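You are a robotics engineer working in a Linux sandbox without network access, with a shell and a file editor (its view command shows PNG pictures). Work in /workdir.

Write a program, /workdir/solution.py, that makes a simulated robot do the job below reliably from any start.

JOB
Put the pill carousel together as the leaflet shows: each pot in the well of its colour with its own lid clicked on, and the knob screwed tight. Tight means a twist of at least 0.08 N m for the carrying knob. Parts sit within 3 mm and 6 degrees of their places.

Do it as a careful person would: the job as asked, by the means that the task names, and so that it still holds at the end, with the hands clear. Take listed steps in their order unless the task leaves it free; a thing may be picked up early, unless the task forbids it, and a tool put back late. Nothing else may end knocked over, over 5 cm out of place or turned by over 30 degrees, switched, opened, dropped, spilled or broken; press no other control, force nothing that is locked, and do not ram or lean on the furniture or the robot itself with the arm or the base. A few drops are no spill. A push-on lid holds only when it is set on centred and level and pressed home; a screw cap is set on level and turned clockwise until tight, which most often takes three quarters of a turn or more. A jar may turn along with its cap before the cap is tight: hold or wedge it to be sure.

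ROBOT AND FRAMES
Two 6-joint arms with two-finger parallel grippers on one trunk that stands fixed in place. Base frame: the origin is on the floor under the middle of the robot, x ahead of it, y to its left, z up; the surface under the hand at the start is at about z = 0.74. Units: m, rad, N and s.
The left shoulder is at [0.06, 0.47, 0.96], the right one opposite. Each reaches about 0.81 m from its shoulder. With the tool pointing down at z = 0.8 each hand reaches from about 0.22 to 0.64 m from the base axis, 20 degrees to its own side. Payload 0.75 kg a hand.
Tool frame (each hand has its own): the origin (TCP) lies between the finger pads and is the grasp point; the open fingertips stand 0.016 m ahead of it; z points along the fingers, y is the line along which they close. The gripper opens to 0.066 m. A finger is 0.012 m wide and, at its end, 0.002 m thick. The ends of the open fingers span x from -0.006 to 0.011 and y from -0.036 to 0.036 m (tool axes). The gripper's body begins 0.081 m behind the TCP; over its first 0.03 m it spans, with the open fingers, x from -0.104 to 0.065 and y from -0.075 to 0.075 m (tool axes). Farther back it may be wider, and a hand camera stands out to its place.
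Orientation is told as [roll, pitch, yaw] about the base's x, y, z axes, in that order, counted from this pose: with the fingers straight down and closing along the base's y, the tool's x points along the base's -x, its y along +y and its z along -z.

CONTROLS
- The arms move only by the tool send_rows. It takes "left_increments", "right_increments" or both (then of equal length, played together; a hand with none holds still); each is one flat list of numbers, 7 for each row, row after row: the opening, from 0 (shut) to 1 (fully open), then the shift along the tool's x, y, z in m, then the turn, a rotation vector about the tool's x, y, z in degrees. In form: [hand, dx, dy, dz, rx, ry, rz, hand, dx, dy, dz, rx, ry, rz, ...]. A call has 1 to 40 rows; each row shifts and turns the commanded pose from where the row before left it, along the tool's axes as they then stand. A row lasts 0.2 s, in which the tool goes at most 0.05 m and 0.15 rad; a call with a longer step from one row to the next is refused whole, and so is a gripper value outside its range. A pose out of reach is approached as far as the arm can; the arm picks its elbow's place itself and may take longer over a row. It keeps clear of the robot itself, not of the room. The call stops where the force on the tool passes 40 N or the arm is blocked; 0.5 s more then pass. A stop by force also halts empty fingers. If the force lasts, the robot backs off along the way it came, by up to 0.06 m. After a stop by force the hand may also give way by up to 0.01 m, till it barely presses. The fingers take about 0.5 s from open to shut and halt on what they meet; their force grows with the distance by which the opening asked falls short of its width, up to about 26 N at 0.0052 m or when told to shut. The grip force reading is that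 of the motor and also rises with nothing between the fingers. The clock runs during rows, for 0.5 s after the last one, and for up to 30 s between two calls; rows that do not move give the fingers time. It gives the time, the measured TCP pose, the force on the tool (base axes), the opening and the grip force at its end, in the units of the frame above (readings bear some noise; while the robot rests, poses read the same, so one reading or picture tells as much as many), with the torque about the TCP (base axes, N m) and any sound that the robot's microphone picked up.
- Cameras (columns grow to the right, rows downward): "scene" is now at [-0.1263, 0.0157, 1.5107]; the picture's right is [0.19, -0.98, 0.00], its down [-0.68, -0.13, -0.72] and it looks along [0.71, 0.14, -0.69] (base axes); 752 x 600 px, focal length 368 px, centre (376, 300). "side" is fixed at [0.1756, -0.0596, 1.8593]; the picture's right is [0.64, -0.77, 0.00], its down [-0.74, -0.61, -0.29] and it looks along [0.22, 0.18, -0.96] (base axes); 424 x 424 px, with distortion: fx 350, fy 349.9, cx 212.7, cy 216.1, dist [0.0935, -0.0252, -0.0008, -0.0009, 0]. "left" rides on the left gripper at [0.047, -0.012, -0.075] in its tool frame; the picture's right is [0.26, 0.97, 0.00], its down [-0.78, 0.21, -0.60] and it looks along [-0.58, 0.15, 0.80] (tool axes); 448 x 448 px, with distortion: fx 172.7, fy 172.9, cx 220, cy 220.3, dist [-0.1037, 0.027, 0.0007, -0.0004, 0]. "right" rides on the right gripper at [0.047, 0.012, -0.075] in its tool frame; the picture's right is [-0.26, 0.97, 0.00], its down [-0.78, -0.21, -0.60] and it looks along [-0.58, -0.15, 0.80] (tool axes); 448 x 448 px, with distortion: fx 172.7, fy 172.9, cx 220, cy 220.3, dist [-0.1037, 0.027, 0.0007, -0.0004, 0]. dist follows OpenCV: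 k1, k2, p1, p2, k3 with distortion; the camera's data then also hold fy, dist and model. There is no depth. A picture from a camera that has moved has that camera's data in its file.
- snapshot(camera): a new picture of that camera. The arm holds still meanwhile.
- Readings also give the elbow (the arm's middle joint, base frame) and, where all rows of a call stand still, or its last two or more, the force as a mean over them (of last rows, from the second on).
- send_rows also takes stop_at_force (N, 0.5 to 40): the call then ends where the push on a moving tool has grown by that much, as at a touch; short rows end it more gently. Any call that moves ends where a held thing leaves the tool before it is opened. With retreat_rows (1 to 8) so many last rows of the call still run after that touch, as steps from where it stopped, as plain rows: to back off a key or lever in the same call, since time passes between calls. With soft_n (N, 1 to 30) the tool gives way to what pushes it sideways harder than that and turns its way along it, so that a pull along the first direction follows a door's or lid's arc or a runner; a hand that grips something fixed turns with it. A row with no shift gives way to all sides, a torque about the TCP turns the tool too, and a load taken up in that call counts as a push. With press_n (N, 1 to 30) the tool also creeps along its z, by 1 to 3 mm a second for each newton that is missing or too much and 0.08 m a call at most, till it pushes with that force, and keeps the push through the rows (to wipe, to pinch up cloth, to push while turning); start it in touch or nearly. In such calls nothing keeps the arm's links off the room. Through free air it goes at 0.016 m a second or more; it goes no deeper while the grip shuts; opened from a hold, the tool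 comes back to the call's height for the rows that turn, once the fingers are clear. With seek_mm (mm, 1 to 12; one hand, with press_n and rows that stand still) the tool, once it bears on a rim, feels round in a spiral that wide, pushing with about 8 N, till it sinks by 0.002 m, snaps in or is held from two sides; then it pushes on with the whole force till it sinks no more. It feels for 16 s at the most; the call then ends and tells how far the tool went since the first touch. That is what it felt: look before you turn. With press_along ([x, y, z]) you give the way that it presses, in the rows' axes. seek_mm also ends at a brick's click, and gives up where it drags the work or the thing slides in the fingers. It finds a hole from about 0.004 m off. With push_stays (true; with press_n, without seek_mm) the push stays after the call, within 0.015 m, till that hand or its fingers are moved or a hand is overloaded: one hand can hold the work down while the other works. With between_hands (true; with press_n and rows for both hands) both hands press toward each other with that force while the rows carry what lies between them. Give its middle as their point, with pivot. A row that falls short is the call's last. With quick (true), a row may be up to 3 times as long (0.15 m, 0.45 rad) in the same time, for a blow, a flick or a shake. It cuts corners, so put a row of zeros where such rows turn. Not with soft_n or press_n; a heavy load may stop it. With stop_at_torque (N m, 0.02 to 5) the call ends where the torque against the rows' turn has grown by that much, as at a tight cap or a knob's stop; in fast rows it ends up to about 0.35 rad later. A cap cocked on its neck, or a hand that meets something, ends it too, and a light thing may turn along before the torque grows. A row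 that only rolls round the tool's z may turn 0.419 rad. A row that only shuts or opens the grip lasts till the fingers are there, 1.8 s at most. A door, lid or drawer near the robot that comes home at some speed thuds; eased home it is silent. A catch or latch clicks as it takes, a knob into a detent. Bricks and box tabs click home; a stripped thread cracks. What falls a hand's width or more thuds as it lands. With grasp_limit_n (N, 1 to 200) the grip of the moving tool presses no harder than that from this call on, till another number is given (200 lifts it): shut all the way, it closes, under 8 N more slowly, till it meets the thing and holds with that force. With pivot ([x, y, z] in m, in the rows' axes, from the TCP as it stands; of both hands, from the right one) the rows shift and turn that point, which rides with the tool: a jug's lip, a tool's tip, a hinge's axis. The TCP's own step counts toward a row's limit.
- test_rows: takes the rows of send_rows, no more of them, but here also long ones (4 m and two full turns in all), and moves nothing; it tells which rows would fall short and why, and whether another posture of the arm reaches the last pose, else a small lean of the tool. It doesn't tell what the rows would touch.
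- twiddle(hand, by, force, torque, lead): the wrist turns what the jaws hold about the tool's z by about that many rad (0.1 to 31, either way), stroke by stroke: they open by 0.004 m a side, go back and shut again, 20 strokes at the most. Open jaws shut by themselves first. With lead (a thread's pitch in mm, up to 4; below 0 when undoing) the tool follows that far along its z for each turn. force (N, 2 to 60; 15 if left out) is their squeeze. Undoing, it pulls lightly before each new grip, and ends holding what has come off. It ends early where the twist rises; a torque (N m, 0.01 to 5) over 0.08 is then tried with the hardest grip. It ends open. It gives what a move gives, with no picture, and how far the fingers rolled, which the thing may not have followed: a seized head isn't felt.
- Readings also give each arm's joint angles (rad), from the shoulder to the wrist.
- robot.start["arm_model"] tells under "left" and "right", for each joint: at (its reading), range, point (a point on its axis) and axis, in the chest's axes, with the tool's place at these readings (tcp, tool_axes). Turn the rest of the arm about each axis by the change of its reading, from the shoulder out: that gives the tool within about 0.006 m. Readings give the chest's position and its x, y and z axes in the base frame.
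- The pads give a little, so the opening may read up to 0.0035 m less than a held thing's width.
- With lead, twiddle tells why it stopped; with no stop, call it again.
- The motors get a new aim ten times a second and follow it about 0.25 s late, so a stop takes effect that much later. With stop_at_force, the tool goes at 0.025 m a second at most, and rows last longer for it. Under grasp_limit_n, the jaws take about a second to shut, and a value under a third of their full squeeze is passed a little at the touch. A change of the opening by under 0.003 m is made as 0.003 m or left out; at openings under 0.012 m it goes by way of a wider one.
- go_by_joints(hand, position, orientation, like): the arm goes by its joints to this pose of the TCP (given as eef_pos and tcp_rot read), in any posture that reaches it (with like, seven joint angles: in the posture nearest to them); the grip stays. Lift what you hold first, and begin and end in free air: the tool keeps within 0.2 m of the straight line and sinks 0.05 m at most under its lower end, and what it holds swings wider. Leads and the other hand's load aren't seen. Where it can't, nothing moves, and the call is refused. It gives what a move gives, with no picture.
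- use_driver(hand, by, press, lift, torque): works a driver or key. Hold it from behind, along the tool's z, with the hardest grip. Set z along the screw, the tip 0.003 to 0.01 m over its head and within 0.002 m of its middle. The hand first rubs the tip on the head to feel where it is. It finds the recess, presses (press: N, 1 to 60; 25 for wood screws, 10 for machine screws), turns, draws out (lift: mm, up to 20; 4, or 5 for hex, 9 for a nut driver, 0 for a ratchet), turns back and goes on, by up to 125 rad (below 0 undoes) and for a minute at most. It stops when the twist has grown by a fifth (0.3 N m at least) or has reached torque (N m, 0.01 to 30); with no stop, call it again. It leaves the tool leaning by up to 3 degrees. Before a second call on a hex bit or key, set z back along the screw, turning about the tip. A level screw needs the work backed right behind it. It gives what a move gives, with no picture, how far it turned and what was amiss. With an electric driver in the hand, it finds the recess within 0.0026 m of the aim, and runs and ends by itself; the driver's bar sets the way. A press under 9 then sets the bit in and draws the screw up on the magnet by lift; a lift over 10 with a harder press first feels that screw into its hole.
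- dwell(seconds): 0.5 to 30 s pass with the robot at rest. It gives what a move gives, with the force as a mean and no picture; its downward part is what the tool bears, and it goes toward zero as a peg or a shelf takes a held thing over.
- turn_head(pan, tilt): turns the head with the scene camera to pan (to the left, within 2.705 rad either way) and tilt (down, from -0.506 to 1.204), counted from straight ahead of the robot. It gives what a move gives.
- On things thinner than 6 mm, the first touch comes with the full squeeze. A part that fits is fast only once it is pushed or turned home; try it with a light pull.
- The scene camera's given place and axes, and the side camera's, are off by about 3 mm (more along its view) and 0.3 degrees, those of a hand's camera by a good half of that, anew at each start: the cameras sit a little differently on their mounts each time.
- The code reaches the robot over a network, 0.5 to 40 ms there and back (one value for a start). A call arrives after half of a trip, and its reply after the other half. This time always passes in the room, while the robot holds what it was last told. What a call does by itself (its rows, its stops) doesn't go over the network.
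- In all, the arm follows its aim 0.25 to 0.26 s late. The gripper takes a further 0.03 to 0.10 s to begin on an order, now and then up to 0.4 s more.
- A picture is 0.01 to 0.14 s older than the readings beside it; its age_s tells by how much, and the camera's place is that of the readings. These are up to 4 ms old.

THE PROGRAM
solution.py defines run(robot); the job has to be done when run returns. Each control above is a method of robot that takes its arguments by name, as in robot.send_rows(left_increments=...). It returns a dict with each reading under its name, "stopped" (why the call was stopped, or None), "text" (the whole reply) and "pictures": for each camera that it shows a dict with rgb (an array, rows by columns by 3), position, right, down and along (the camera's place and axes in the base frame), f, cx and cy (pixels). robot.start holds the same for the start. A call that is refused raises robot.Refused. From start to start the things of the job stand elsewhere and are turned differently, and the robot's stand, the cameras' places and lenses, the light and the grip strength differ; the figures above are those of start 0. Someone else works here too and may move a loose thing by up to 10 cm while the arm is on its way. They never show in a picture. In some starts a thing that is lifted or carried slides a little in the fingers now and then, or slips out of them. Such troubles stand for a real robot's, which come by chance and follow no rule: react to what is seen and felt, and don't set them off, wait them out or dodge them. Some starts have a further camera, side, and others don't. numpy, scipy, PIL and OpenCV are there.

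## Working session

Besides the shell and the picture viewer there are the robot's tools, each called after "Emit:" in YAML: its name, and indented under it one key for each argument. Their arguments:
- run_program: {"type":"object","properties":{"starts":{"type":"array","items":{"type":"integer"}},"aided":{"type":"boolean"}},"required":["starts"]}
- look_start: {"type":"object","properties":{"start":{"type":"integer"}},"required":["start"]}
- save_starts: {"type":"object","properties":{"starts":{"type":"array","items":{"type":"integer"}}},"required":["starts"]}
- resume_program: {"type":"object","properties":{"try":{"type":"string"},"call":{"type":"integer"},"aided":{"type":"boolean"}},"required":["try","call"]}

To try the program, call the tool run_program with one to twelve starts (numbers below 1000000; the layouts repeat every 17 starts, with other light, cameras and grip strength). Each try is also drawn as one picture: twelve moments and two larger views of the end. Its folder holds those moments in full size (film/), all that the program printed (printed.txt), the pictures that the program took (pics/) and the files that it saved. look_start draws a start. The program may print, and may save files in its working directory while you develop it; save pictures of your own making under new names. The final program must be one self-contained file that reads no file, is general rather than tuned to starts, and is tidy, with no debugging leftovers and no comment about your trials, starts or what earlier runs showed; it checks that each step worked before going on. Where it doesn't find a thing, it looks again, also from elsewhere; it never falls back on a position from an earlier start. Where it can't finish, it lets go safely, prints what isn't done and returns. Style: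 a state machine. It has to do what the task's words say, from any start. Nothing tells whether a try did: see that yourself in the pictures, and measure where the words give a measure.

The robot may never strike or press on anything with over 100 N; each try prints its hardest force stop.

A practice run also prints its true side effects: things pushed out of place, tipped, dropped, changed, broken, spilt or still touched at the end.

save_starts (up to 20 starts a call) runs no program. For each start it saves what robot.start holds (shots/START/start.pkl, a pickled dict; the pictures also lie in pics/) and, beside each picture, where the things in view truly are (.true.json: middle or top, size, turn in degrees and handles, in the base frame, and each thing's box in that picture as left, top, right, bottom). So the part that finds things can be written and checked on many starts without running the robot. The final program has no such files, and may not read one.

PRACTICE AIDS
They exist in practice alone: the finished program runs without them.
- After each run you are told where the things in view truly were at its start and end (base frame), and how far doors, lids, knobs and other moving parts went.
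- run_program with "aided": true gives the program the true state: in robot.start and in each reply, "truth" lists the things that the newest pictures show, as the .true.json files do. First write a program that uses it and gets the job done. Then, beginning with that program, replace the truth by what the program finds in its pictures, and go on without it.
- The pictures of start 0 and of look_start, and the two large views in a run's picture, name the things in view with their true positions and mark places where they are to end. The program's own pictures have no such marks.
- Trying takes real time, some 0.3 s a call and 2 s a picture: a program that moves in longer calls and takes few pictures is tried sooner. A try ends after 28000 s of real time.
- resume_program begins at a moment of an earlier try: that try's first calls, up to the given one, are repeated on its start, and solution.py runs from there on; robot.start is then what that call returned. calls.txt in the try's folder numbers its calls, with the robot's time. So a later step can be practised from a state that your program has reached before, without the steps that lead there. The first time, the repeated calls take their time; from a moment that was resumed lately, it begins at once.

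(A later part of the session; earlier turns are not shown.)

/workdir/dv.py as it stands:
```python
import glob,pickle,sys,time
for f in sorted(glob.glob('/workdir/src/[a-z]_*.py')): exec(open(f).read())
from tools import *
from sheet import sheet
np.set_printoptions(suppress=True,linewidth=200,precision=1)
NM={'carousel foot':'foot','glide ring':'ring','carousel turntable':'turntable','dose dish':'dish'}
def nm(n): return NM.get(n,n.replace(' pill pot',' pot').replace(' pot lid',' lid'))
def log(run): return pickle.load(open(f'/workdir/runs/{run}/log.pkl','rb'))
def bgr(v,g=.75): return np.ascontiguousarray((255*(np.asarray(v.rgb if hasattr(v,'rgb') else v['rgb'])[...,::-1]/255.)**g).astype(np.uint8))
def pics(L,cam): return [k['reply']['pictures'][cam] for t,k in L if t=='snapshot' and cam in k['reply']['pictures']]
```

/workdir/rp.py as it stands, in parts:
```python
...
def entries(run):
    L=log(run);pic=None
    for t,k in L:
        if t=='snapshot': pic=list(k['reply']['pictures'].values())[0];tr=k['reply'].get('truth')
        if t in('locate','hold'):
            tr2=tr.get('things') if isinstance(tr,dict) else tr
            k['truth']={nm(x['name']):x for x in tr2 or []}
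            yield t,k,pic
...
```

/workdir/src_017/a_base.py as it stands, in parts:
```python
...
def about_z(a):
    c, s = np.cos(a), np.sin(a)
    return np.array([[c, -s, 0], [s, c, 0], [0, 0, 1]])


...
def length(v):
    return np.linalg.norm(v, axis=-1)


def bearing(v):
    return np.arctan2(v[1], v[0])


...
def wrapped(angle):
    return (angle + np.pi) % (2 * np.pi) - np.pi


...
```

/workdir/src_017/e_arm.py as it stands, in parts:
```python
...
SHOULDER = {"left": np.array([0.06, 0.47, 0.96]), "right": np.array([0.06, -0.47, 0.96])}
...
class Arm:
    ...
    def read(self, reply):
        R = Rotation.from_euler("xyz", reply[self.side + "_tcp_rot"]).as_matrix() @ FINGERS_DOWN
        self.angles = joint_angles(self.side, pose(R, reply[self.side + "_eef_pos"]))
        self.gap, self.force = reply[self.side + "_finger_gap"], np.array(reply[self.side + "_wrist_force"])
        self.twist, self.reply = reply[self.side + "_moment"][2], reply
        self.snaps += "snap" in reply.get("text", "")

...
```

View /workdir/runs/017_start6/film.png

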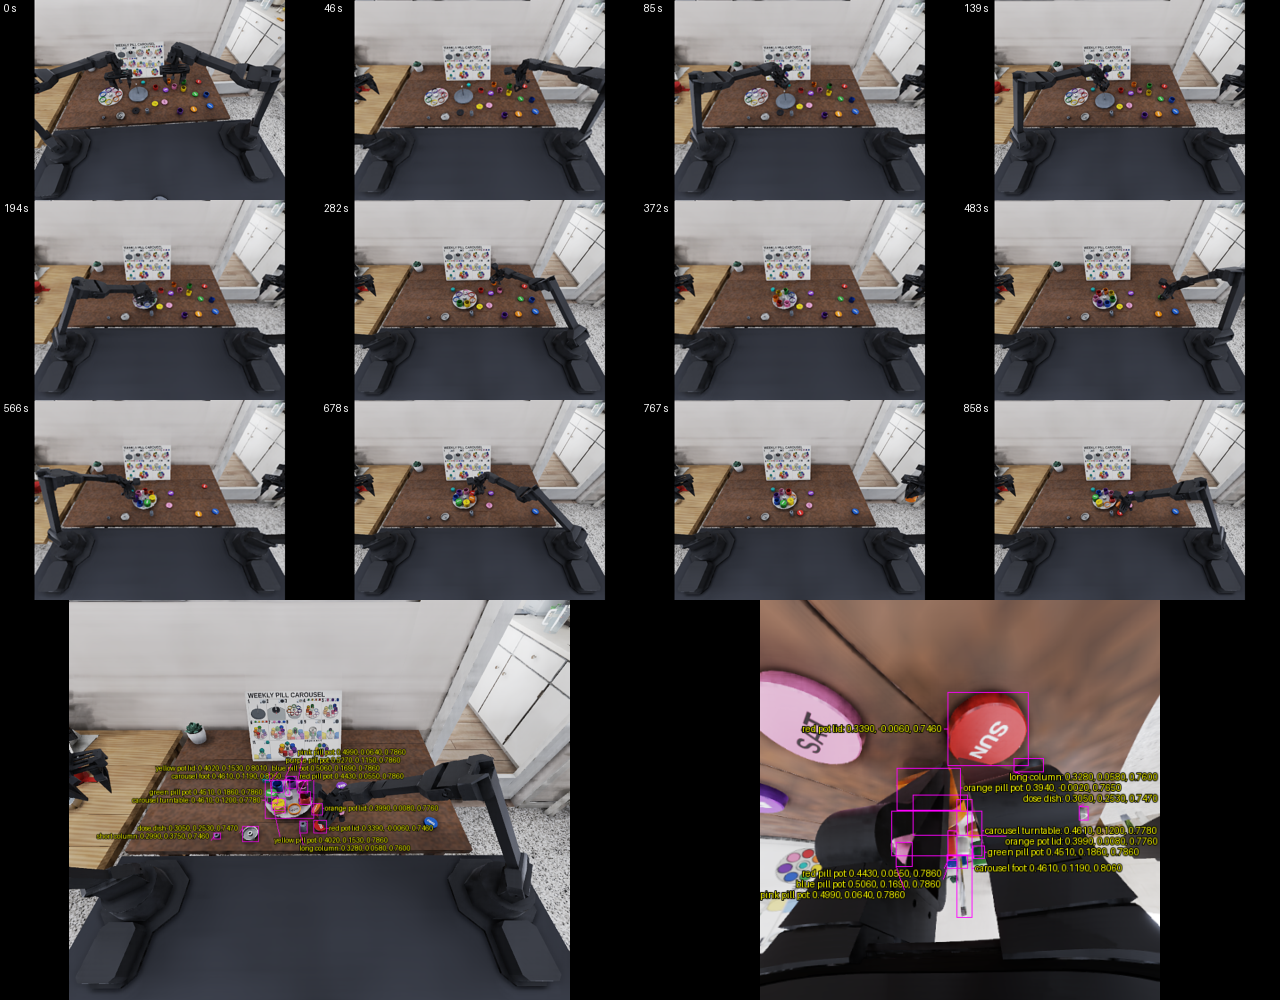

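```bash
cd /workdir; cat > t30.py <<'E'
exec(open('/workdir/rp.py').read())
import sys
run=sys.argv[1];t0,t1=float(sys.argv[2]),float(sys.argv[3])
L=log(run)
for t,k in L:
    if 'reply' in k and 'args' in k and t!='snapshot':
        r=k['reply']
        if t0<=r['t']<=t1:
            a=k['args'];side='left' if ('left_increments' in a or a.get('hand')=='left') else 'right'
            opts={x:(np.round(y,2) if x=='press_along' else y) for x,y in a.items() if x in('press_n','seek_mm','press_along')}
            tr=r.get('truth') or []
            tr=tr.get('things') if isinstance(tr,dict) else tr
            tt={nm(x['name']):x for x in tr}
            ex=[l for l in r['text'].split('\n') if l and not l.startswith(("t:", "left_", "right_", "chest", "head pan", "left joints", "right joints"))]
            print('%.1f'%r['t'],t,side,opts,np.array(r[side+'_eef_pos'])*1e3,np.degrees(r[side+'_tcp_rot']),'F',np.array(r[side+'_wrist_force']),'gap',r[side+'_finger_gap'],[ (n,tt[n]['centre'],tt[n]['tilt'],tt[n]['yaw']) for n in sys.argv[4:] if n in tt],[e[:60] for e in ex])
E
python3 t30.py 017_start6 630 650 "red lid" "red pot" turntable; echo; grep -n "sought\|pressed\|=== fit.*lid\|snap" runs/017_start6/dev.txt | cut -c1-200| head -40
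```

```text
631.5 send_rows right {} [445.1  50.6 858. ] [  1.4 -23.9  76.5] F [-12.7 -14.6  -0.4] gap 0.0476 [('red lid', [0.445, 0.053, 0.842], 1, 49.0), ('red pot', [0.447, 0.054, 0.786], 0, -168.0), ('turntable', [0.462, 0.119, 0.778], 0, -14.0)] []
633.2 send_rows right {} [445.6  51.7 828.3] [  1.3 -24.2  76.8] F [1.8 2.7 2.4] gap 0.0476 [('red lid', [0.445, 0.055, 0.812], 0, 49.0), ('red pot', [0.447, 0.054, 0.786], 0, -168.0), ('turntable', [0.462, 0.119, 0.778], 0, -14.0)] []
634.1 send_rows right {} [446.9  49.6 825.4] [  0.9 -23.9  76.6] F [3.5 3.9 2. ] gap 0.0476 [('red lid', [0.446, 0.052, 0.809], 0, 49.0), ('red pot', [0.447, 0.054, 0.786], 0, -168.0), ('turntable', [0.462, 0.119, 0.778], 0, -14.0)] []
635.0 send_rows right {} [446.1  51.  828.8] [  1.2 -24.1  77. ] F [-2.5 -2.9 -3.9] gap 0.0476 [('red lid', [0.445, 0.054, 0.812], 0, 50.0), ('red pot', [0.447, 0.054, 0.786], 0, -168.0), ('turntable', [0.462, 0.119, 0.778], 0, -14.0)] []
636.7 send_rows right {} [448.4  51.8 822.1] [  0.8 -24.7  76.9] F [ 0.7 -0.1  7.4] gap 0.0476 [('red lid', [0.448, 0.055, 0.806], 1, 49.0), ('red pot', [0.448, 0.053, 0.784], 3, -167.0), ('turntable', [0.461, 0.119, 0.779], 3, -12.0)] []
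642.0 send_rows right {'press_n': 3, 'press_along': array([ 0.4, -0. ,  0.9]), 'seek_mm': 5} [449.8  51.7 817.1] [  1.2 -25.6  76.1] F [7.8 7.4 4.3] gap 0.0476 [('red lid', [0.449, 0.055, 0.801], 1, 49.0), ('red pot', [0.448, 0.055, 0.785], 1, -167.0), ('turntable', [0.461, 0.119, 0.779], 3, -12.0)] ['the right tool went since the first touch: [0.0011, 0.0001, ', 'stopped in row 3 (right hand): it sank and bears again, or i']
642.8 go_by_joints right {} [450.2  52.3 817.7] [  1.1 -25.8  76. ] F [10.8 12.3  2.2] gap 0.0476 [('red lid', [0.449, 0.056, 0.801], 1, 49.0), ('red pot', [0.449, 0.055, 0.785], 1, -167.0), ('turntable', [0.461, 0.119, 0.779], 2, -11.0)] []
644.0 send_rows right {'press_n': 14, 'press_along': array([ 0.5, -0. ,  0.9])} [459.1  50.7 816.8] [ -0.1 -27.1  76.1] F [ 0.7 -2.3 10.5] gap 0.0476 [('red lid', [0.458, 0.055, 0.801], 1, 48.0), ('red pot', [0.458, 0.054, 0.785], 0, -159.0), ('turntable', [0.461, 0.119, 0.779], 2, -3.0)] []
644.8 go_by_joints right {} [460.1  50.  817.3] [ -0.1 -27.2  76. ] F [3.1 2.5 2.6] gap 0.0476 [('red lid', [0.459, 0.054, 0.801], 1, 48.0), ('red pot', [0.459, 0.053, 0.785], 1, -158.0), ('turntable', [0.461, 0.119, 0.779], 2, -2.0)] []
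646.1 send_rows right {'press_n': 20, 'press_along': array([0.5, 0. , 0.9])} [469.7  49.5 815.9] [ -1.5 -28.9  76.3] F [ 1.6 -2.  10.6] gap 0.0476 [('red lid', [0.469, 0.054, 0.8], 3, 48.0), ('red pot', [0.469, 0.054, 0.784], 1, -150.0), ('turntable', [0.461, 0.119, 0.779], 2, 7.0)] []
646.8 go_by_joints right {} [470.6  49.  816.1] [ -1.5 -28.9  76.1] F [3.4 3.1 1.5] gap 0.0476 [('red lid', [0.47, 0.053, 0.8], 3, 48.0), ('red pot', [0.47, 0.054, 0.784], 2, -150.0), ('turntable', [0.461, 0.119, 0.779], 2, 7.0)] []
648.1 send_rows right {'press_n': 27, 'press_along': array([0.5, 0. , 0.9])} [479.2  50.1 816.2] [ -2.9 -30.8  76.4] F [ 1.1 -0.2 10. ] gap 0.0476 [('red lid', [0.479, 0.055, 0.8], 5, 48.0), ('red pot', [0.479, 0.055, 0.784], 2, -142.0), ('turntable', [0.461, 0.119, 0.779], 3, 15.0)] []
648.9 go_by_joints right {} [479.8  49.9 816.7] [ -2.9 -30.9  76.3] F [3.1 2.2 1.8] gap 0.0476 [('red lid', [0.479, 0.055, 0.801], 5, 47.0), ('red pot', [0.479, 0.056, 0.784], 3, -142.0), ('turntable', [0.461, 0.119, 0.779], 3, 16.0)] []

41:[139.0] sought [9.18 7.54 0.42] T[0.471, 0.118, 0.875]/1/-81.0 T[0.461, 0.119, 0.806]/0/85.0
244:[483.1] === fit green lid
251:[493.6]    >> send_rows None ['heard: snap']
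252:[494.3] pressed 14 1
271:[536.8] === fit yellow lid
278:[546.9]    >> send_rows None ['heard: snap']
279:[547.7] pressed 14 1
298:[595.6] === fit orange lid
305:[608.5]    >> send_rows None ['heard: snap']
306:[609.2] pressed 14 1
319:[626.0] === fit red lid
326:[642.8] sought [ 3.05 -2.63 -7.34] T[0.449, 0.056, 0.801]/1/49.0 T[0.461, 0.119, 0.805]/0/85.0
328:[644.8] pressed 14 0
329:[646.8] pressed 20 0
330:[648.9] pressed 27 0
333:[648.9] === fit red lid
340:[672.3] sought [-10.47  15.3   -3.4 ] T[0.468, 0.041, 0.805]/6/79.0 T[0.461, 0.119, 0.805]/0/85.0
342:[674.4] pressed 14 0
343:[676.4] pressed 20 0
344:[678.4] pressed 27 0
347:[678.4] === fit red lid
355:[693.5] pressed 14 0
356:[695.6] pressed 20 0
357:[697.6] pressed 27 0
```

```bash
cd /workdir; for s in 27 5 9; do echo "== $s"; grep -n -B14 -A3 "Setback" runs/017_start$s/dev.txt | cut -c1-200 | head -90; done
```

```text
== 27
312-[568.5] stance left lean 0.4 cost 1.6
313-[575.0] locate pink lid q 1.00 [ 1.62 -0.78 -2.44  1.31 -0.04  0.  ] z 0.7376
314-[576.8] grasp miss [ 1.21  0.25  0.28  2.07  2.64 -3.8 ]
315-[579.4] in hand pink lid q 1.00 [ 0.55 -0.52  0.51] slid q 1.00 [ 0.53 -0.49  0.53  0.   -0.    0.07] 
316-[579.4] === fit pink lid
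317-[579.4] carousel from the head 0.51 [ 0.52 -0.16  0.    0.   -0.   10.43]
318-[584.0] in hand pink lid q 0.70 [-0.  0. -0.] slid q 0.75 [-0.23  0.07  0.1   0.   -0.    0.37] 
319-[584.0] locate foot q 0.85 [ 1.52  0.76  0.26  1.42 -1.17  6.72] z 0.7396
320-[588.7] hover [0.72 0.85 3.91]
321-[590.5] down [ 2.23 -0.38 -6.16] [-0.3 -0.6  8. ]
322-[590.5] === click pink lid
323-[592.5] pressed 14 0
324-[594.6] pressed 20 0
325-[597.2] pressed 27 0
326:[597.2] !! Setback the pink lid did not click on
327-[597.2] === recover pink lid
328-[597.2] === fit pink lid
329-[597.2] carousel from the head 0.58 [ -1.6   -1.39   0.    -0.    -0.   184.01]
330-[600.1] in hand pink lid q 0.03 [-0.  0.  0.] slid q 0.19 [-4.79 -2.63 -4.63  0.   -0.   -5.76] 
331-[600.1] locate foot q 0.78 [  0.69  -0.47   0.2    0.89  -0.12 180.54] z 0.7398
332-[603.1] hover [-0.34  0.23  4.15]
333-[604.9] down [ 1.08 -0.79 -7.07] [ 1.1 -0.9  3.6]
334-[604.9] === click pink lid
335-[606.9] pressed 14 0
336-[609.0] pressed 20 0
337-[611.1] pressed 27 0
338:[611.1] !! Setback the pink lid did not click on
339-[611.1] === recover pink lid
340-[613.8] === start pink lid
341-[615.2] === survey pink lid
== 5
321-[605.2] in hand pink lid q 0.64 [ 0. -0. -0.] slid q 0.65 [ 0.   -0.17  0.04 -0.   -0.   -2.37] 
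322-[605.2] locate foot q 0.88 [-0.92  0.48  0.44 -1.64 -1.83  4.05] z 0.7386
323-[609.8] hover [0.01 0.63 1.52]
324-[611.3] down [ 1.19 -1.64 -6.78] [2.  2.2 5.6]
325-[611.3] === click pink lid
326-[612.6]    >> send_rows None ['heard: snap']
327-[613.4] pressed 14 1
328-[613.4] === turn_on pink lid
329-[616.6] === release pink lid
330-[619.7] === check pink lid
331-[619.7] locate foot q 0.76 [ 0.47 -0.12  0.25 -0.69 -0.52 83.47] z 0.7389
332-[619.7] seated pink lid q 0.42 [ -2.95   0.52   5.93  -4.41 -12.22  -0.  ]  T[0.413, 0.129, 0.778]/0/-112.0
333-[622.8] locate foot q 0.84 [-0.47  0.23 -0.56 -1.12 -0.64  0.49] z 0.7383
334-[622.8] seated pink lid q 0.48 [-1.04 -5.87 11.1  13.85  5.05 -0.  ]  T[0.413, 0.129, 0.778]/0/-112.0
335:[622.8] !! Setback the pink lid is not at its place
336-[622.8] === recover pink lid
337-[625.5] === start pink lid
338-[626.9] === survey pink lid
== 9
405-[668.1] STATE 431 knob
406-[668.1] === pick knob
407-[668.1] stance left lean 0.0 cost 0.4
408-[681.7] locate knob q 0.90 [ 1.52 -1.05 -0.53  0.4  -0.79  0.  ] z 0.7395
409-[686.4] grasp miss [ 1.57  0.4   0.11 -1.6   5.66  5.01]
410-[689.0] in hand knob q 1.00 [ 1.19 -1.9   1.07] slid q 1.00 [ 1.15 -1.79  1.26 -0.    0.    0.04] 
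411-[689.0] === fit knob
412-[689.0] carousel from the head 0.41 [-2.21  0.74 -0.   -0.    0.   -3.38]
413-[694.8] in hand knob q 0.97 [-0.  0. -0.] slid q 0.95 [-0.02 -0.05 -0.11 -0.   -0.   -0.01] 
414-[694.8] locate foot q 0.77 [ 0.05  0.06 -0.97 -0.4   0.86 -5.8 ] z 0.7384
415-[698.6] hover [-0.86 -0.63  3.57]
416-[700.1] down [ 1.78 -1.46  1.62] [-4.1  5.3 13.5]
417-[711.0]    >> send_rows stopped in row 3 (left hand): it sank and bears again, or is held from two sides; the commanded pose is now the measured one ['the left tool went since the first touch: [0.
418-[711.7] sought [ 0.47  0.42 -2.69]  T[0.451, 0.078, 0.806]/0/179.0
419:[711.7] !! Setback the knob did not go in
420-[711.7] === recover knob
421-[711.7] === fit knob
422-[711.7] carousel from the head 0.82 [-0.35  0.38 -0.   -0.    0.    0.93]
423-[713.4] in hand knob q 0.95 [0. 0. 0.] slid q 1.00 [ 0.11  0.02 -0.08 -0.   -0.   -0.02] 
424-[713.4] locate foot q 0.74 [-0.14 -0.09  0.04 -0.21  1.31  0.46] z 0.7385
425-[714.7] hover [-0.52  0.18  3.63]
426-[716.2] down [ 0.67  0.8  -2.53] [ 4.4 -5.1 11.4]
427-[732.9]    >> send_rows None ['the left tool went since the first touch: [0.0019, 0.0055, 0.0005]']
428-[733.6] sought [-1.69  6.37 -2.59]  T[0.454, 0.084, 0.806]/0/177.0
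429:[733.6] !! Setback the knob did not go in
430-[733.6] === recover knob
431-[733.6] === fit knob
432-[733.6] carousel from the head 0.85 [  2.2    6.17   0.    -0.    -0.   -43.38]
```

```bash
cd /workdir; cat > t31.py <<'E'
exec(open('/workdir/rp.py').read())
import sys,os
rows=[]
for run in sorted(os.listdir('runs')):
    if not run.startswith(tuple(sys.argv[1:])): continue
    L=[(t,k) for t,k in log(run) if 'reply' in k and 'args' in k and t!='snapshot']
    last={}
    seq=None
    for t,k in L:
        a,r=k['args'],k['reply']
        side='left' if ('left_increments' in a or a.get('hand')=='left') else 'right'
        if a.get('press_n',0)>=10:
            p0=np.array(last[side][side+'_eef_pos']);p1=np.array(r[side+'_eef_pos'])
            d=p0-SHOULDER[side]; b=bearing(d)
            rot=r[side+'_tcp_rot']
            dd=(p1-p0)@about_z(rot[2])*1e3
            print(run,'%.0f'%r['t'],side,'F',a['press_n'],'reach %.2f lean %.2f twist %.2f'%(length(d[:2]),-rot[1],wrapped(rot[2]-b)),'drift',dd,'SNAP' if 'snap' in r['text'] else '',np.array(r[side+'_wrist_force']))
        if side+'_eef_pos' in r: last[side]=r
E
python3 t31.py 017 015 > /tmp/o.txt; grep -c SNAP /tmp/o.txt; grep -c "F 14" /tmp/o.txt;  grep "F 14" /tmp/o.txt | grep -c SNAP; grep -B1 -A0 "F 20\|F 27" /tmp/o.txt | cut -c1-150
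```

```text
143
150
141
015_start0 695 left F 14 reach 0.46 lean 0.43 twist 0.23 drift [ 1.5 -1.3 -3.2]  [-2.   2.3 14.1]
015_start0 697 left F 20 reach 0.46 lean 0.47 twist 0.24 drift [ 6.3 -1.8 -1.1] SNAP [-6.   6.8 20.6]
--
015_start2 647 right F 14 reach 0.57 lean 0.50 twist 0.38 drift [ 1.8 -2.3 -3.5]  [-1.4 -3.9 15.5]
015_start2 649 right F 20 reach 0.58 lean 0.53 twist 0.39 drift [ 4.2 -6.8 -0.7]  [-3.5 -7.6 17. ]
015_start2 651 right F 27 reach 0.58 lean 0.57 twist 0.41 drift [ 4.3 -7.5 -1.6] SNAP [-2.3 -5.2 16.4]
--
015_start6 651 right F 14 reach 0.65 lean 0.47 twist 0.40 drift [ 1.  -7.3 -1. ]  [-0.8 -3.9 11.4]
015_start6 653 right F 20 reach 0.65 lean 0.50 twist 0.41 drift [ 1.3 -9.7 -1.5]  [-0.7 -3.8 11.9]
015_start6 655 right F 27 reach 0.66 lean 0.53 twist 0.43 drift [ 2.8 -7.7 -0.3]  [-1.4 -3.8 12.2]
015_start6 678 right F 14 reach 0.66 lean 0.46 twist 0.74 drift [ 0.3 -5.1 -1.1]  [ 6.7  4.7 13.6]
015_start6 680 right F 20 reach 0.66 lean 0.49 twist 0.75 drift [ 0.2 -9.  -0.7]  [ 6.8  4.9 11.7]
015_start6 682 right F 27 reach 0.67 lean 0.52 twist 0.77 drift [ 0.9 -6.8 -0.4]  [ 0.6 -0.9 10.8]
--
017_start27 592 left F 14 reach 0.46 lean 0.41 twist 0.24 drift [ 1.2 -0.9 -1.1]  [-5.   3.4 16.2]
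017_start27 594 left F 20 reach 0.46 lean 0.44 twist 0.24 drift [ 4.6 -3.  -4.5]  [-6.6  7.5 16.6]
017_start27 596 left F 27 reach 0.47 lean 0.47 twist 0.25 drift [ 5.8 -5.5 -9.1]  [-4.8  4.   9.9]
017_start27 606 left F 14 reach 0.47 lean 0.42 twist 0.44 drift [  1.9  -1.5 -14. ]  [-0.3  1.2  9.3]
017_start27 608 left F 20 reach 0.47 lean 0.45 twist 0.45 drift [ 6.  -2.9 -4.8]  [-4.6  6.2 17.6]
017_start27 610 left F 27 reach 0.48 lean 0.49 twist 0.45 drift [ 3.5 -5.9 -2.5]  [-11.8   9.1  26.3]
--
017_start6 644 right F 14 reach 0.65 lean 0.47 twist 0.40 drift [ 0.6 -9.  -0.9]  [ 0.7 -2.3 10.5]
017_start6 646 right F 20 reach 0.66 lean 0.50 twist 0.42 drift [ 1.8 -9.4 -1.4]  [ 1.6 -2.  10.6]
017_start6 648 right F 27 reach 0.66 lean 0.54 twist 0.43 drift [ 3.1 -8.1  0.1]  [ 1.1 -0.2 10. ]
017_start6 674 right F 14 reach 0.65 lean 0.48 twist 1.01 drift [ 0.1 -5.5 -0.9]  [11.3  9.1  9.7]
017_start6 676 right F 20 reach 0.66 lean 0.50 twist 1.04 drift [ 0.3 -6.3 -0.8]  [ 8.1  5.5 10.8]
017_start6 678 right F 27 reach 0.66 lean 0.52 twist 1.07 drift [-1.1 -6.1 -1.5]  [ 1.3  0.2 11.3]
017_start6 693 right F 14 reach 0.63 lean 0.44 twist 1.23 drift [ -3.1  -0.  -15.8]  [11.7  7.9  6.5]
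017_start6 695 right F 20 reach 0.63 lean 0.45 twist 1.23 drift [-8.3 -6.3 -7.2]  [ 0.4 -3.2  7. ]
017_start6 697 right F 27 reach 0.63 lean 0.45 twist 1.25 drift [-2.8 -6.2 -4.5]  [-1.8 -2.2  5.7]
```

```bash
cd /workdir; grep "F 14" /tmp/o.txt | sort -k7,7n | awk '{print}' | cut -c1-140 | awk 'NR%3==0'; python3 t30.py 017_start27 586 612 "pink pot" turntable | cut -c1-250
```

```text
015_start0 572 left F 14 reach 0.46 lean 0.31 twist 0.34 drift [ 0.1 -1.2 -3.4] SNAP [-5.5  4.9 15.5]
017_start27 592 left F 14 reach 0.46 lean 0.41 twist 0.24 drift [ 1.2 -0.9 -1.1]  [-5.   3.4 16.2]
017_start13 568 left F 14 reach 0.49 lean 0.43 twist 0.33 drift [ 0.7 -1.9 -2.7] SNAP [-6.8  6.  19.2]
015_start12 451 right F 14 reach 0.51 lean 0.12 twist 0.39 drift [-0.2 -1.2 -2.8] SNAP [-1.6 -3.  18.8]
015_start12 533 right F 14 reach 0.51 lean 0.43 twist 0.43 drift [-0.1 -3.  -2.8] SNAP [-4.2 -7.8 19.2]
015_start12 618 right F 14 reach 0.51 lean 0.42 twist 0.48 drift [-0.8 -2.1 -2.1] SNAP [-3.2 -9.2 18.2]
015_start3 419 right F 14 reach 0.54 lean 0.50 twist 0.31 drift [ 0.4 -2.5 -4.4] SNAP [-5.2 -9.5 16.5]
015_start3 533 right F 14 reach 0.54 lean 0.52 twist 0.39 drift [ 0.4 -4.1 -2.6] SNAP [-3.1 -6.8 15.5]
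017_start11 450 right F 14 reach 0.54 lean 0.49 twist 0.37 drift [ 0.9 -3.6 -3.3] SNAP [-3.2 -6.  15.6]
017_start11 599 right F 14 reach 0.54 lean 0.36 twist 0.35 drift [ 0.7 -2.7 -2.4] SNAP [-4.2 -5.3 16. ]
017_start16 777 right F 14 reach 0.54 lean 0.40 twist 0.40 drift [ 1.  -1.7 -2.9] SNAP [-4.4 -6.2 19.8]
017_start16 908 right F 14 reach 0.54 lean 0.60 twist 0.36 drift [ 0.7 -1.9 -2.6] SNAP [-3.3 -8.  18.6]
017_start20 525 right F 14 reach 0.54 lean 0.50 twist 0.34 drift [ 1.3 -4.  -2.3] SNAP [-2.3 -7.2 16.5]
017_start20 622 right F 14 reach 0.54 lean 0.50 twist 0.34 drift [ 1.2 -2.5 -2.4] SNAP [-5.8 -9.1 18.2]
017_start11 481 right F 14 reach 0.55 lean 0.38 twist 0.39 drift [ 0.8 -3.2 -3.2] SNAP [-2.2 -4.  14.9]
015_start2 479 right F 14 reach 0.57 lean 0.38 twist 0.33 drift [ 0.4 -1.7 -5.8] SNAP [-1.  -3.6 12.6]
015_start2 586 right F 14 reach 0.57 lean 0.42 twist 0.32 drift [ 2.9 -5.9 -0.1] SNAP [-3.  -6.2 15.4]
015_start7 368 right F 14 reach 0.57 lean -0.02 twist 0.33 drift [ 0.9 -1.  -2.7] SNAP [-0.4 -1.4 15.7]
015_start7 534 right F 14 reach 0.57 lean 0.39 twist 0.39 drift [ 1.3 -1.5 -2.8] SNAP [-2.7 -4.2 17.1]
017_start21 372 right F 14 reach 0.57 lean 0.54 twist 0.44 drift [-1.3 -4.6 -3.9] SNAP [-4.3 -8.4 16.4]
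017_start21 519 right F 14 reach 0.57 lean 0.52 twist 0.46 drift [-0.7 -2.5 -2.7] SNAP [ -6.8 -10.9  17.6]
017_start21 430 right F 14 reach 0.58 lean 0.52 twist 0.61 drift [-0.4 -3.9 -2.8] SNAP [-3.3 -6.  16.7]
017_start15 499 right F 14 reach 0.59 lean 0.45 twist 0.44 drift [ 0.1 -4.2 -2.9] SNAP [-3.6 -7.7 15.6]
017_start15 672 right F 14 reach 0.59 lean 0.59 twist 0.39 drift [ 0.8 -7.8 -1.4] SNAP [-5.1 -8.3 13.6]
015_start8 517 right F 14 reach 0.60 lean 0.51 twist 0.31 drift [ 0.8 -5.3 -2.8] SNAP [-3.7 -7.1 16. ]
015_start8 600 right F 14 reach 0.60 lean 0.42 twist 0.33 drift [ 1.1 -4.3 -4.1] SNAP [-0.6 -3.  13.4]
015_start0 494 right F 14 reach 0.61 lean 0.63 twist 0.22 drift [ 2.  -3.9 -3.4] SNAP [-3.6 -7.9 15.5]
015_start0 728 right F 14 reach 0.61 lean 0.35 twist -0.76 drift [ 0.8  4.1 -2.3] SNAP [-5.5 -8.3 13.2]
015_start10 440 right F 14 reach 0.61 lean 0.45 twist 0.34 drift [ 0.8 -1.5 -2.6] SNAP [ -8.5 -11.4  17.6]
015_start10 682 right F 14 reach 0.61 lean 0.55 twist 0.28 drift [ 1.2 -1.5 -2.3] SNAP [-4.5 -9.  17.4]
015_start4 505 right F 14 reach 0.61 lean 0.54 twist 0.47 drift [ 0.2 -3.6 -3.4] SNAP [-3.4 -8.  17.3]
015_start4 591 right F 14 reach 0.61 lean 0.53 twist 0.49 drift [ 0.5 -3.6 -2.6] SNAP [-1.5 -6.6 15.9]
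017_start13 602 right F 14 reach 0.61 lean 0.52 twist -0.48 drift [ 1.1  4.2 -2.5] SNAP [-4.4 -6.1 15.6]
017_start13 683 right F 14 reach 0.61 lean 0.51 twist 0.48 drift [ 0.4 -2.8 -2.9] SNAP [-6.3 -8.9 17.1]
017_start9 503 right F 14 reach 0.61 lean 0.72 twist 0.30 drift [ 1.1 -2.6 -3.3] SNAP [ -8.1 -11.6  17.6]
015_start1 359 right F 14 reach 0.62 lean 0.26 twist 0.31 drift [ 1.2 -1.3 -2.7] SNAP [-1.1 -3.7 16.4]
015_start1 486 right F 14 reach 0.62 lean 0.57 twist 0.32 drift [ 1.8 -1.7 -4.9] SNAP [-3.  -3.8 13.3]
015_start10 497 right F 14 reach 0.62 lean 0.45 twist 0.42 drift [ 0.5 -5.5 -3.5] SNAP [-0.1 -3.7 15.6]
017_start17 500 right F 14 reach 0.62 lean 0.43 twist 0.31 drift [ 1.4 -4.1 -3. ] SNAP [-1.9 -5.3 16.7]
017_start17 690 right F 14 reach 0.62 lean 0.52 twist 0.27 drift [ 1.6 -2.6 -3.1] SNAP [-3.5 -6.3 15.5]
017_start27 705 right F 14 reach 0.62 lean 0.55 twist 0.27 drift [ 1.5 -1.8 -2.2] SNAP [-3.2 -7.2 17. ]
017_start27 476 right F 14 reach 0.63 lean 0.43 twist 0.33 drift [ 0.5 -3.1 -2.2] SNAP [-1.5 -4.1 14.8]
017_start5 557 right F 14 reach 0.63 lean 0.49 twist 0.37 drift [ 0.7 -4.4 -2.9] SNAP [-1.5 -4.9 15. ]
017_start5 667 right F 14 reach 0.63 lean 0.38 twist 0.39 drift [ 0.2 -6.8 -2.8] SNAP [-1.  -4.6 14.2]
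015_start6 505 right F 14 reach 0.64 lean 0.32 twist 0.03 drift [ 1.5 -0.3 -3.6] SNAP [-3.4 -4.5 15.4]
015_start6 557 right F 14 reach 0.65 lean 0.44 twist 0.38 drift [ 1.7 -2.4 -2.7] SNAP [ 0.1 -2.8 16.1]
017_start14 591 right F 14 reach 0.65 lean 0.49 twist 0.51 drift [ 1.3 -4.3 -3. ] SNAP [-3.9 -7.  14.5]
017_start6 494 right F 14 reach 0.65 lean 0.43 twist 0.38 drift [ 1.3 -2.6 -3. ] SNAP [-1.5 -4.5 14.8]
017_start6 644 right F 14 reach 0.65 lean 0.47 twist 0.40 drift [ 0.6 -9.  -0.9]  [ 0.7 -2.3 10.5]
017_start14 726 right F 14 reach 0.66 lean 0.56 twist -0.35 drift [ 0.2  6.  -2.5] SNAP [-5.6 -5.5 14.2]
586.0 send_rows left {} [373.5 137.1 822. ] [  4.9 -22.2 -33.1] F [ 0.3 -1.   3.4] gap 0.0484 [('pink pot', [0.373, 0.135, 0.786], 0, 176.0), ('turntable', [0.433, 0.107, 0.778], 0, -167.0)] []
586.9 send_rows left {} [372.5 137.3 821.4] [  4.8 -22.  -33. ] F [ 2.5 -3.9 -6.3] gap 0.0484 [('pink pot', [0.373, 0.135, 0.786], 0, 176.0), ('turntable', [0.433, 0.107, 0.778], 0, -167.0)] []
587.8 send_rows left {} [372.7 136.5 822.5] [  4.7 -22.1 -33. ] F [-0.3  0.4 -6.4] gap 0.0484 [('pink pot', [0.373, 0.135, 0.786], 0, 176.0), ('turntable', [0.433, 0.107, 0.778], 0, -167.0)] []
588.7 send_rows left {} [374.6 137.  823.7] [  4.9 -22.4 -33.1] F [ 0.9 -1.3 -5.4] gap 0.0484 [('pink pot', [0.373, 0.135, 0.786], 0, 176.0), ('turntable', [0.433, 0.107, 0.778], 0, -167.0)] []
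590.5 send_rows left {} [375.2 135.3 813.5] [  4.3 -23.  -32.5] F [-0.3 -0.6  8. ] gap 0.0484 [('pink pot', [0.373, 0.135, 0.784], 3, 176.0), ('turntable', [0.433, 0.106, 0.779], 3, -167.0)] []
591.8 send_rows left {'press_n': 14, 'press_along': array([ 0.4, -0.1,  0.9])} [375.7 133.9 812.4] [  4.3 -23.4 -32.7] F [-5.   3.4 16.2] gap 0.0484 [('pink pot', [0.373, 0.134, 0.784], 2, 176.0), ('turntable', [0.433, 0.106, 0.779], 3, -166.0)] []
592.5 go_by_joints left {} [375.4 133.5 812.9] [  4.4 -23.5 -32.7] F [-2.1  3.3  1.7] gap 0.0484 [('pink pot', [0.373, 0.133, 0.784], 2, 176.0), ('turntable', [0.433, 0.106, 0.779], 3, -166.0)] []
593.9 send_rows left {'press_n': 20, 'press_along': array([ 0.4, -0.1,  0.9])} [377.7 128.5 808.4] [  4.1 -25.  -32.8] F [-6.6  7.5 16.6] gap 0.0484 [('pink pot', [0.372, 0.13, 0.784], 1, 178.0), ('turntable', [0.433, 0.106, 0.779], 3, -163.0)] []
594.6 go_by_joints left {} [377.1 128.  808.5] [  4.1 -25.  -32.9] F [-2.1  2.   2.3] gap 0.0482 [('pink pot', [0.372, 0.13, 0.784], 2, 178.0), ('turntable', [0.433, 0.106, 0.779], 2, -162.0)] []
596.5 send_rows left {'press_n': 27, 'press_along': array([ 0.4, -0.1,  0.9])} [379.  120.2 799.4] [  3.3 -26.7 -33. ] F [-4.8  4.   9.9] gap 0.0452 [('pink pot', [0.369, 0.124, 0.784], 3, 180.0), ('turntable', [0.433, 0.106, 0.779], 3, -157.0)] []
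597.2 go_by_joints left {} [379.2 119.7 799.6] [  3.3 -26.9 -33.1] F [ 0.7 -1.  -0.1] gap 0.0452 [('pink pot', [0.369, 0.124, 0.784], 2, 180.0), ('turntable', [0.433, 0.106, 0.779], 3, -157.0)] []
600.1 send_rows left {} [374.9 136.8 856.4] [  4.  -22.7 -32.6] F [-0.1 -0.5 -6.2] gap 0.0452 [('pink pot', [0.369, 0.123, 0.786], 0, 180.0), ('turntable', [0.434, 0.106, 0.778], 0, -157.0)] []
602.2 send_rows left {} [370.9 123.1 825.5] [  4.8 -23.3 -22.3] F [-4.8  8.3  0.9] gap 0.0452 [('pink pot', [0.369, 0.123, 0.786], 0, 180.0), ('turntable', [0.434, 0.106, 0.778], 0, -157.0)] []
603.1 send_rows left {} [370.9 124.6 825.4] [  5.1 -23.1 -22.4] F [-5.3  6.5  0.9] gap 0.0452 [('pink pot', [0.369, 0.123, 0.786], 0, 180.0), ('turntable', [0.434, 0.106, 0.778], 0, -157.0)] []
604.9 send_rows left {} [371.8 123.2 814.1] [  4.8 -23.5 -22.2] F [ 1.1 -0.9  3.6] gap 0.0452 [('pink pot', [0.369, 0.123, 0.786], 0, 180.0), ('turntable', [0.434, 0.106, 0.778], 0, -157.0)] []
606.2 send_rows left {'press_n': 14, 'press_along': array([ 0.4, -0.1,  0.9])} [373.  121.1 800.1] [  4.8 -24.1 -22.7] F [-0.3  1.2  9.3] gap 0.045 [('pink pot', [0.369, 0.123, 0.784], 3, -180.0), ('turntable', [0.433, 0.106, 0.779], 3, -156.0)] []
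606.9 go_by_joints left {} [373.3 120.8 800. ] [  4.6 -24.2 -22.5] F [ 1.3 -2.1  0.4] gap 0.0449 [('pink pot', [0.369, 0.122, 0.784], 2, -180.0), ('turntable', [0.433, 0.106, 0.779], 3, -156.0)] []
608.2 send_rows left {'press_n': 20, 'press_along': array([ 0.4, -0.1,  0.9])} [377.7 115.8 795.2] [  3.8 -26.  -22.5] F [-4.6  6.2 17.6] gap 0.0442 [('pink pot', [0.368, 0.119, 0.784], 3, 178.0), ('turntable', [0.433, 0.106, 0.779], 3, -153.0)] []
609.0 go_by_joints left {} [378.1 114.8 795.8] [  3.5 -26.3 -22.2] F [ 1.8 -3.4  1. ] gap 0.0442 [('pink pot', [0.368, 0.118, 0.784], 3, 178.0), ('turntable', [0.433, 0.106, 0.779], 3, -152.0)] []
610.3 send_rows left {'press_n': 27, 'press_along': array([ 0.5, -0.1,  0.9])} [379.1 108.  793.3] [  2.8 -28.1 -22.2] F [-11.8   9.1  26.3] gap 0.0441 [('pink pot', [0.367, 0.113, 0.784], 3, -178.0), ('turntable', [0.433, 0.106, 0.779], 3, -148.0)] 
611.1 go_by_joints left {} [378.6 106.8 793.4] [  2.6 -28.3 -21.9] F [-0.2 -2.7  2.8] gap 0.0439 [('pink pot', [0.367, 0.111, 0.785], 3, -177.0), ('turntable', [0.434, 0.106, 0.779], 3, -147.0)] []
```

```bash
cd /workdir; sed -n 341,375p runs/017_start27/dev.txt | cut -c1-200; cat > t32.py <<'E'
exec(open('/workdir/rp.py').read())
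import sys
run=sys.argv[1];t0,t1=float(sys.argv[2]),float(sys.argv[3])
ims=[];now=0
for t,k in log(run):
    if 'reply' in k and 't' in k['reply']: now=k['reply']['t']
    if t=='snapshot' and t0<=now<=t1:
        cam,p=list(k['reply']['pictures'].items())[0]
        im=bgr(p,.7)
        im=cv2.resize(im[60:400,50:390],(448,448),interpolation=cv2.INTER_CUBIC) if cam!='scene' else cv2.resize(im[100:400,200:500],(448,448),interpolation=cv2.INTER_CUBIC)
        cv2.putText(im,'%s %.0f'%(cam,now),(5,20),0,.6,(0,255,255),2);ims.append(im)
n=min(4,len(ims))
while len(ims)%n: ims.append(0*ims[0])
cv2.imwrite('/tmp/a.png',np.vstack([np.hstack(ims[i:i+n]) for i in range(0,len(ims),n)]))
E
python3 t32.py 017_start27 578 660
```

```text
[615.2] === survey pink lid
[621.2] carousel from the head 0.79 [ -0.64  -0.86   0.     0.    -0.   145.84]
[621.2]   new place foot [ -0.64  -0.86   0.     0.    -0.   145.84]
[624.5] === search pink lid
[624.5] missing ['pink lid']
[630.0] locate foot q 0.79 [ 0.47  0.28  0.13 -0.31 -1.45 -1.43] z 0.7399
[630.0] seated pink lid q 1.00 [ -1.63  -3.16   3.     6.5  -14.03   0.  ]  T[0.434, 0.106, 0.778]/0/-148.0
[630.0] === plan pink lid
[630.0] STATE 404 pink lid
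[630.0] === retake pink lid
[634.1] locate foot q 0.66 [ 0.41  1.16 -0.11 -0.48 -0.42  4.72] z 0.7398
[637.6] grasp miss [-0.22  0.96 -0.57  2.37 -0.79  0.83]
[638.9] === click pink lid
[640.2]    >> send_rows None ['heard: snap']
[641.0] pressed 14 1
[641.0] === turn_on pink lid
[641.0] === release pink lid
[644.0] === check pink lid
[644.0] locate foot q 0.83 [-0.48 -0.68 -0.16  0.94 -0.06 59.36] z 0.7396
[644.0] seated pink lid q 0.92 [ 0.11 -0.33 -0.19 -9.48 -3.93  0.  ]  T[0.434, 0.106, 0.778]/0/-145.0
[644.0] === plan pink lid
[644.0] STATE 415 pink lid
[644.0] === pick purple lid
[644.0] stance right lean 0.4 cost 1.5
[657.0] locate purple lid q 0.89 [-0.15  3.26 -2.61  0.06  0.01 -0.  ] z 0.7374
[659.7] grasp miss [-0.15 -1.4   0.26 -2.16  1.76  3.96]
[662.4] in hand purple lid q 1.00 [-0.18 -0.8   0.6 ] slid q 1.00 [-0.18 -0.79  0.59 -0.   -0.    0.86] 
[662.4] === fit purple lid
[663.7] carousel from the head 0.73 [-0.5  -0.96  0.    0.   -0.    4.57]
[666.4] in hand purple lid q 0.77 [-0. -0. -0.] slid q 0.74 [-0.1  -0.11 -0.09 -0.   -0.    1.78] 
[666.4] locate foot q 0.85 [ 0.52  0.89 -0.7   0.56 -2.11 -2.3 ] z 0.7389
[671.0] hover [ 0.42 -0.17  2.53]
[672.6] down [ 0.11  0.5  -6.73] [-0.9  0.2  3.8]
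[672.6] === click purple lid
[673.9]    >> send_rows None ['heard: snap']
```

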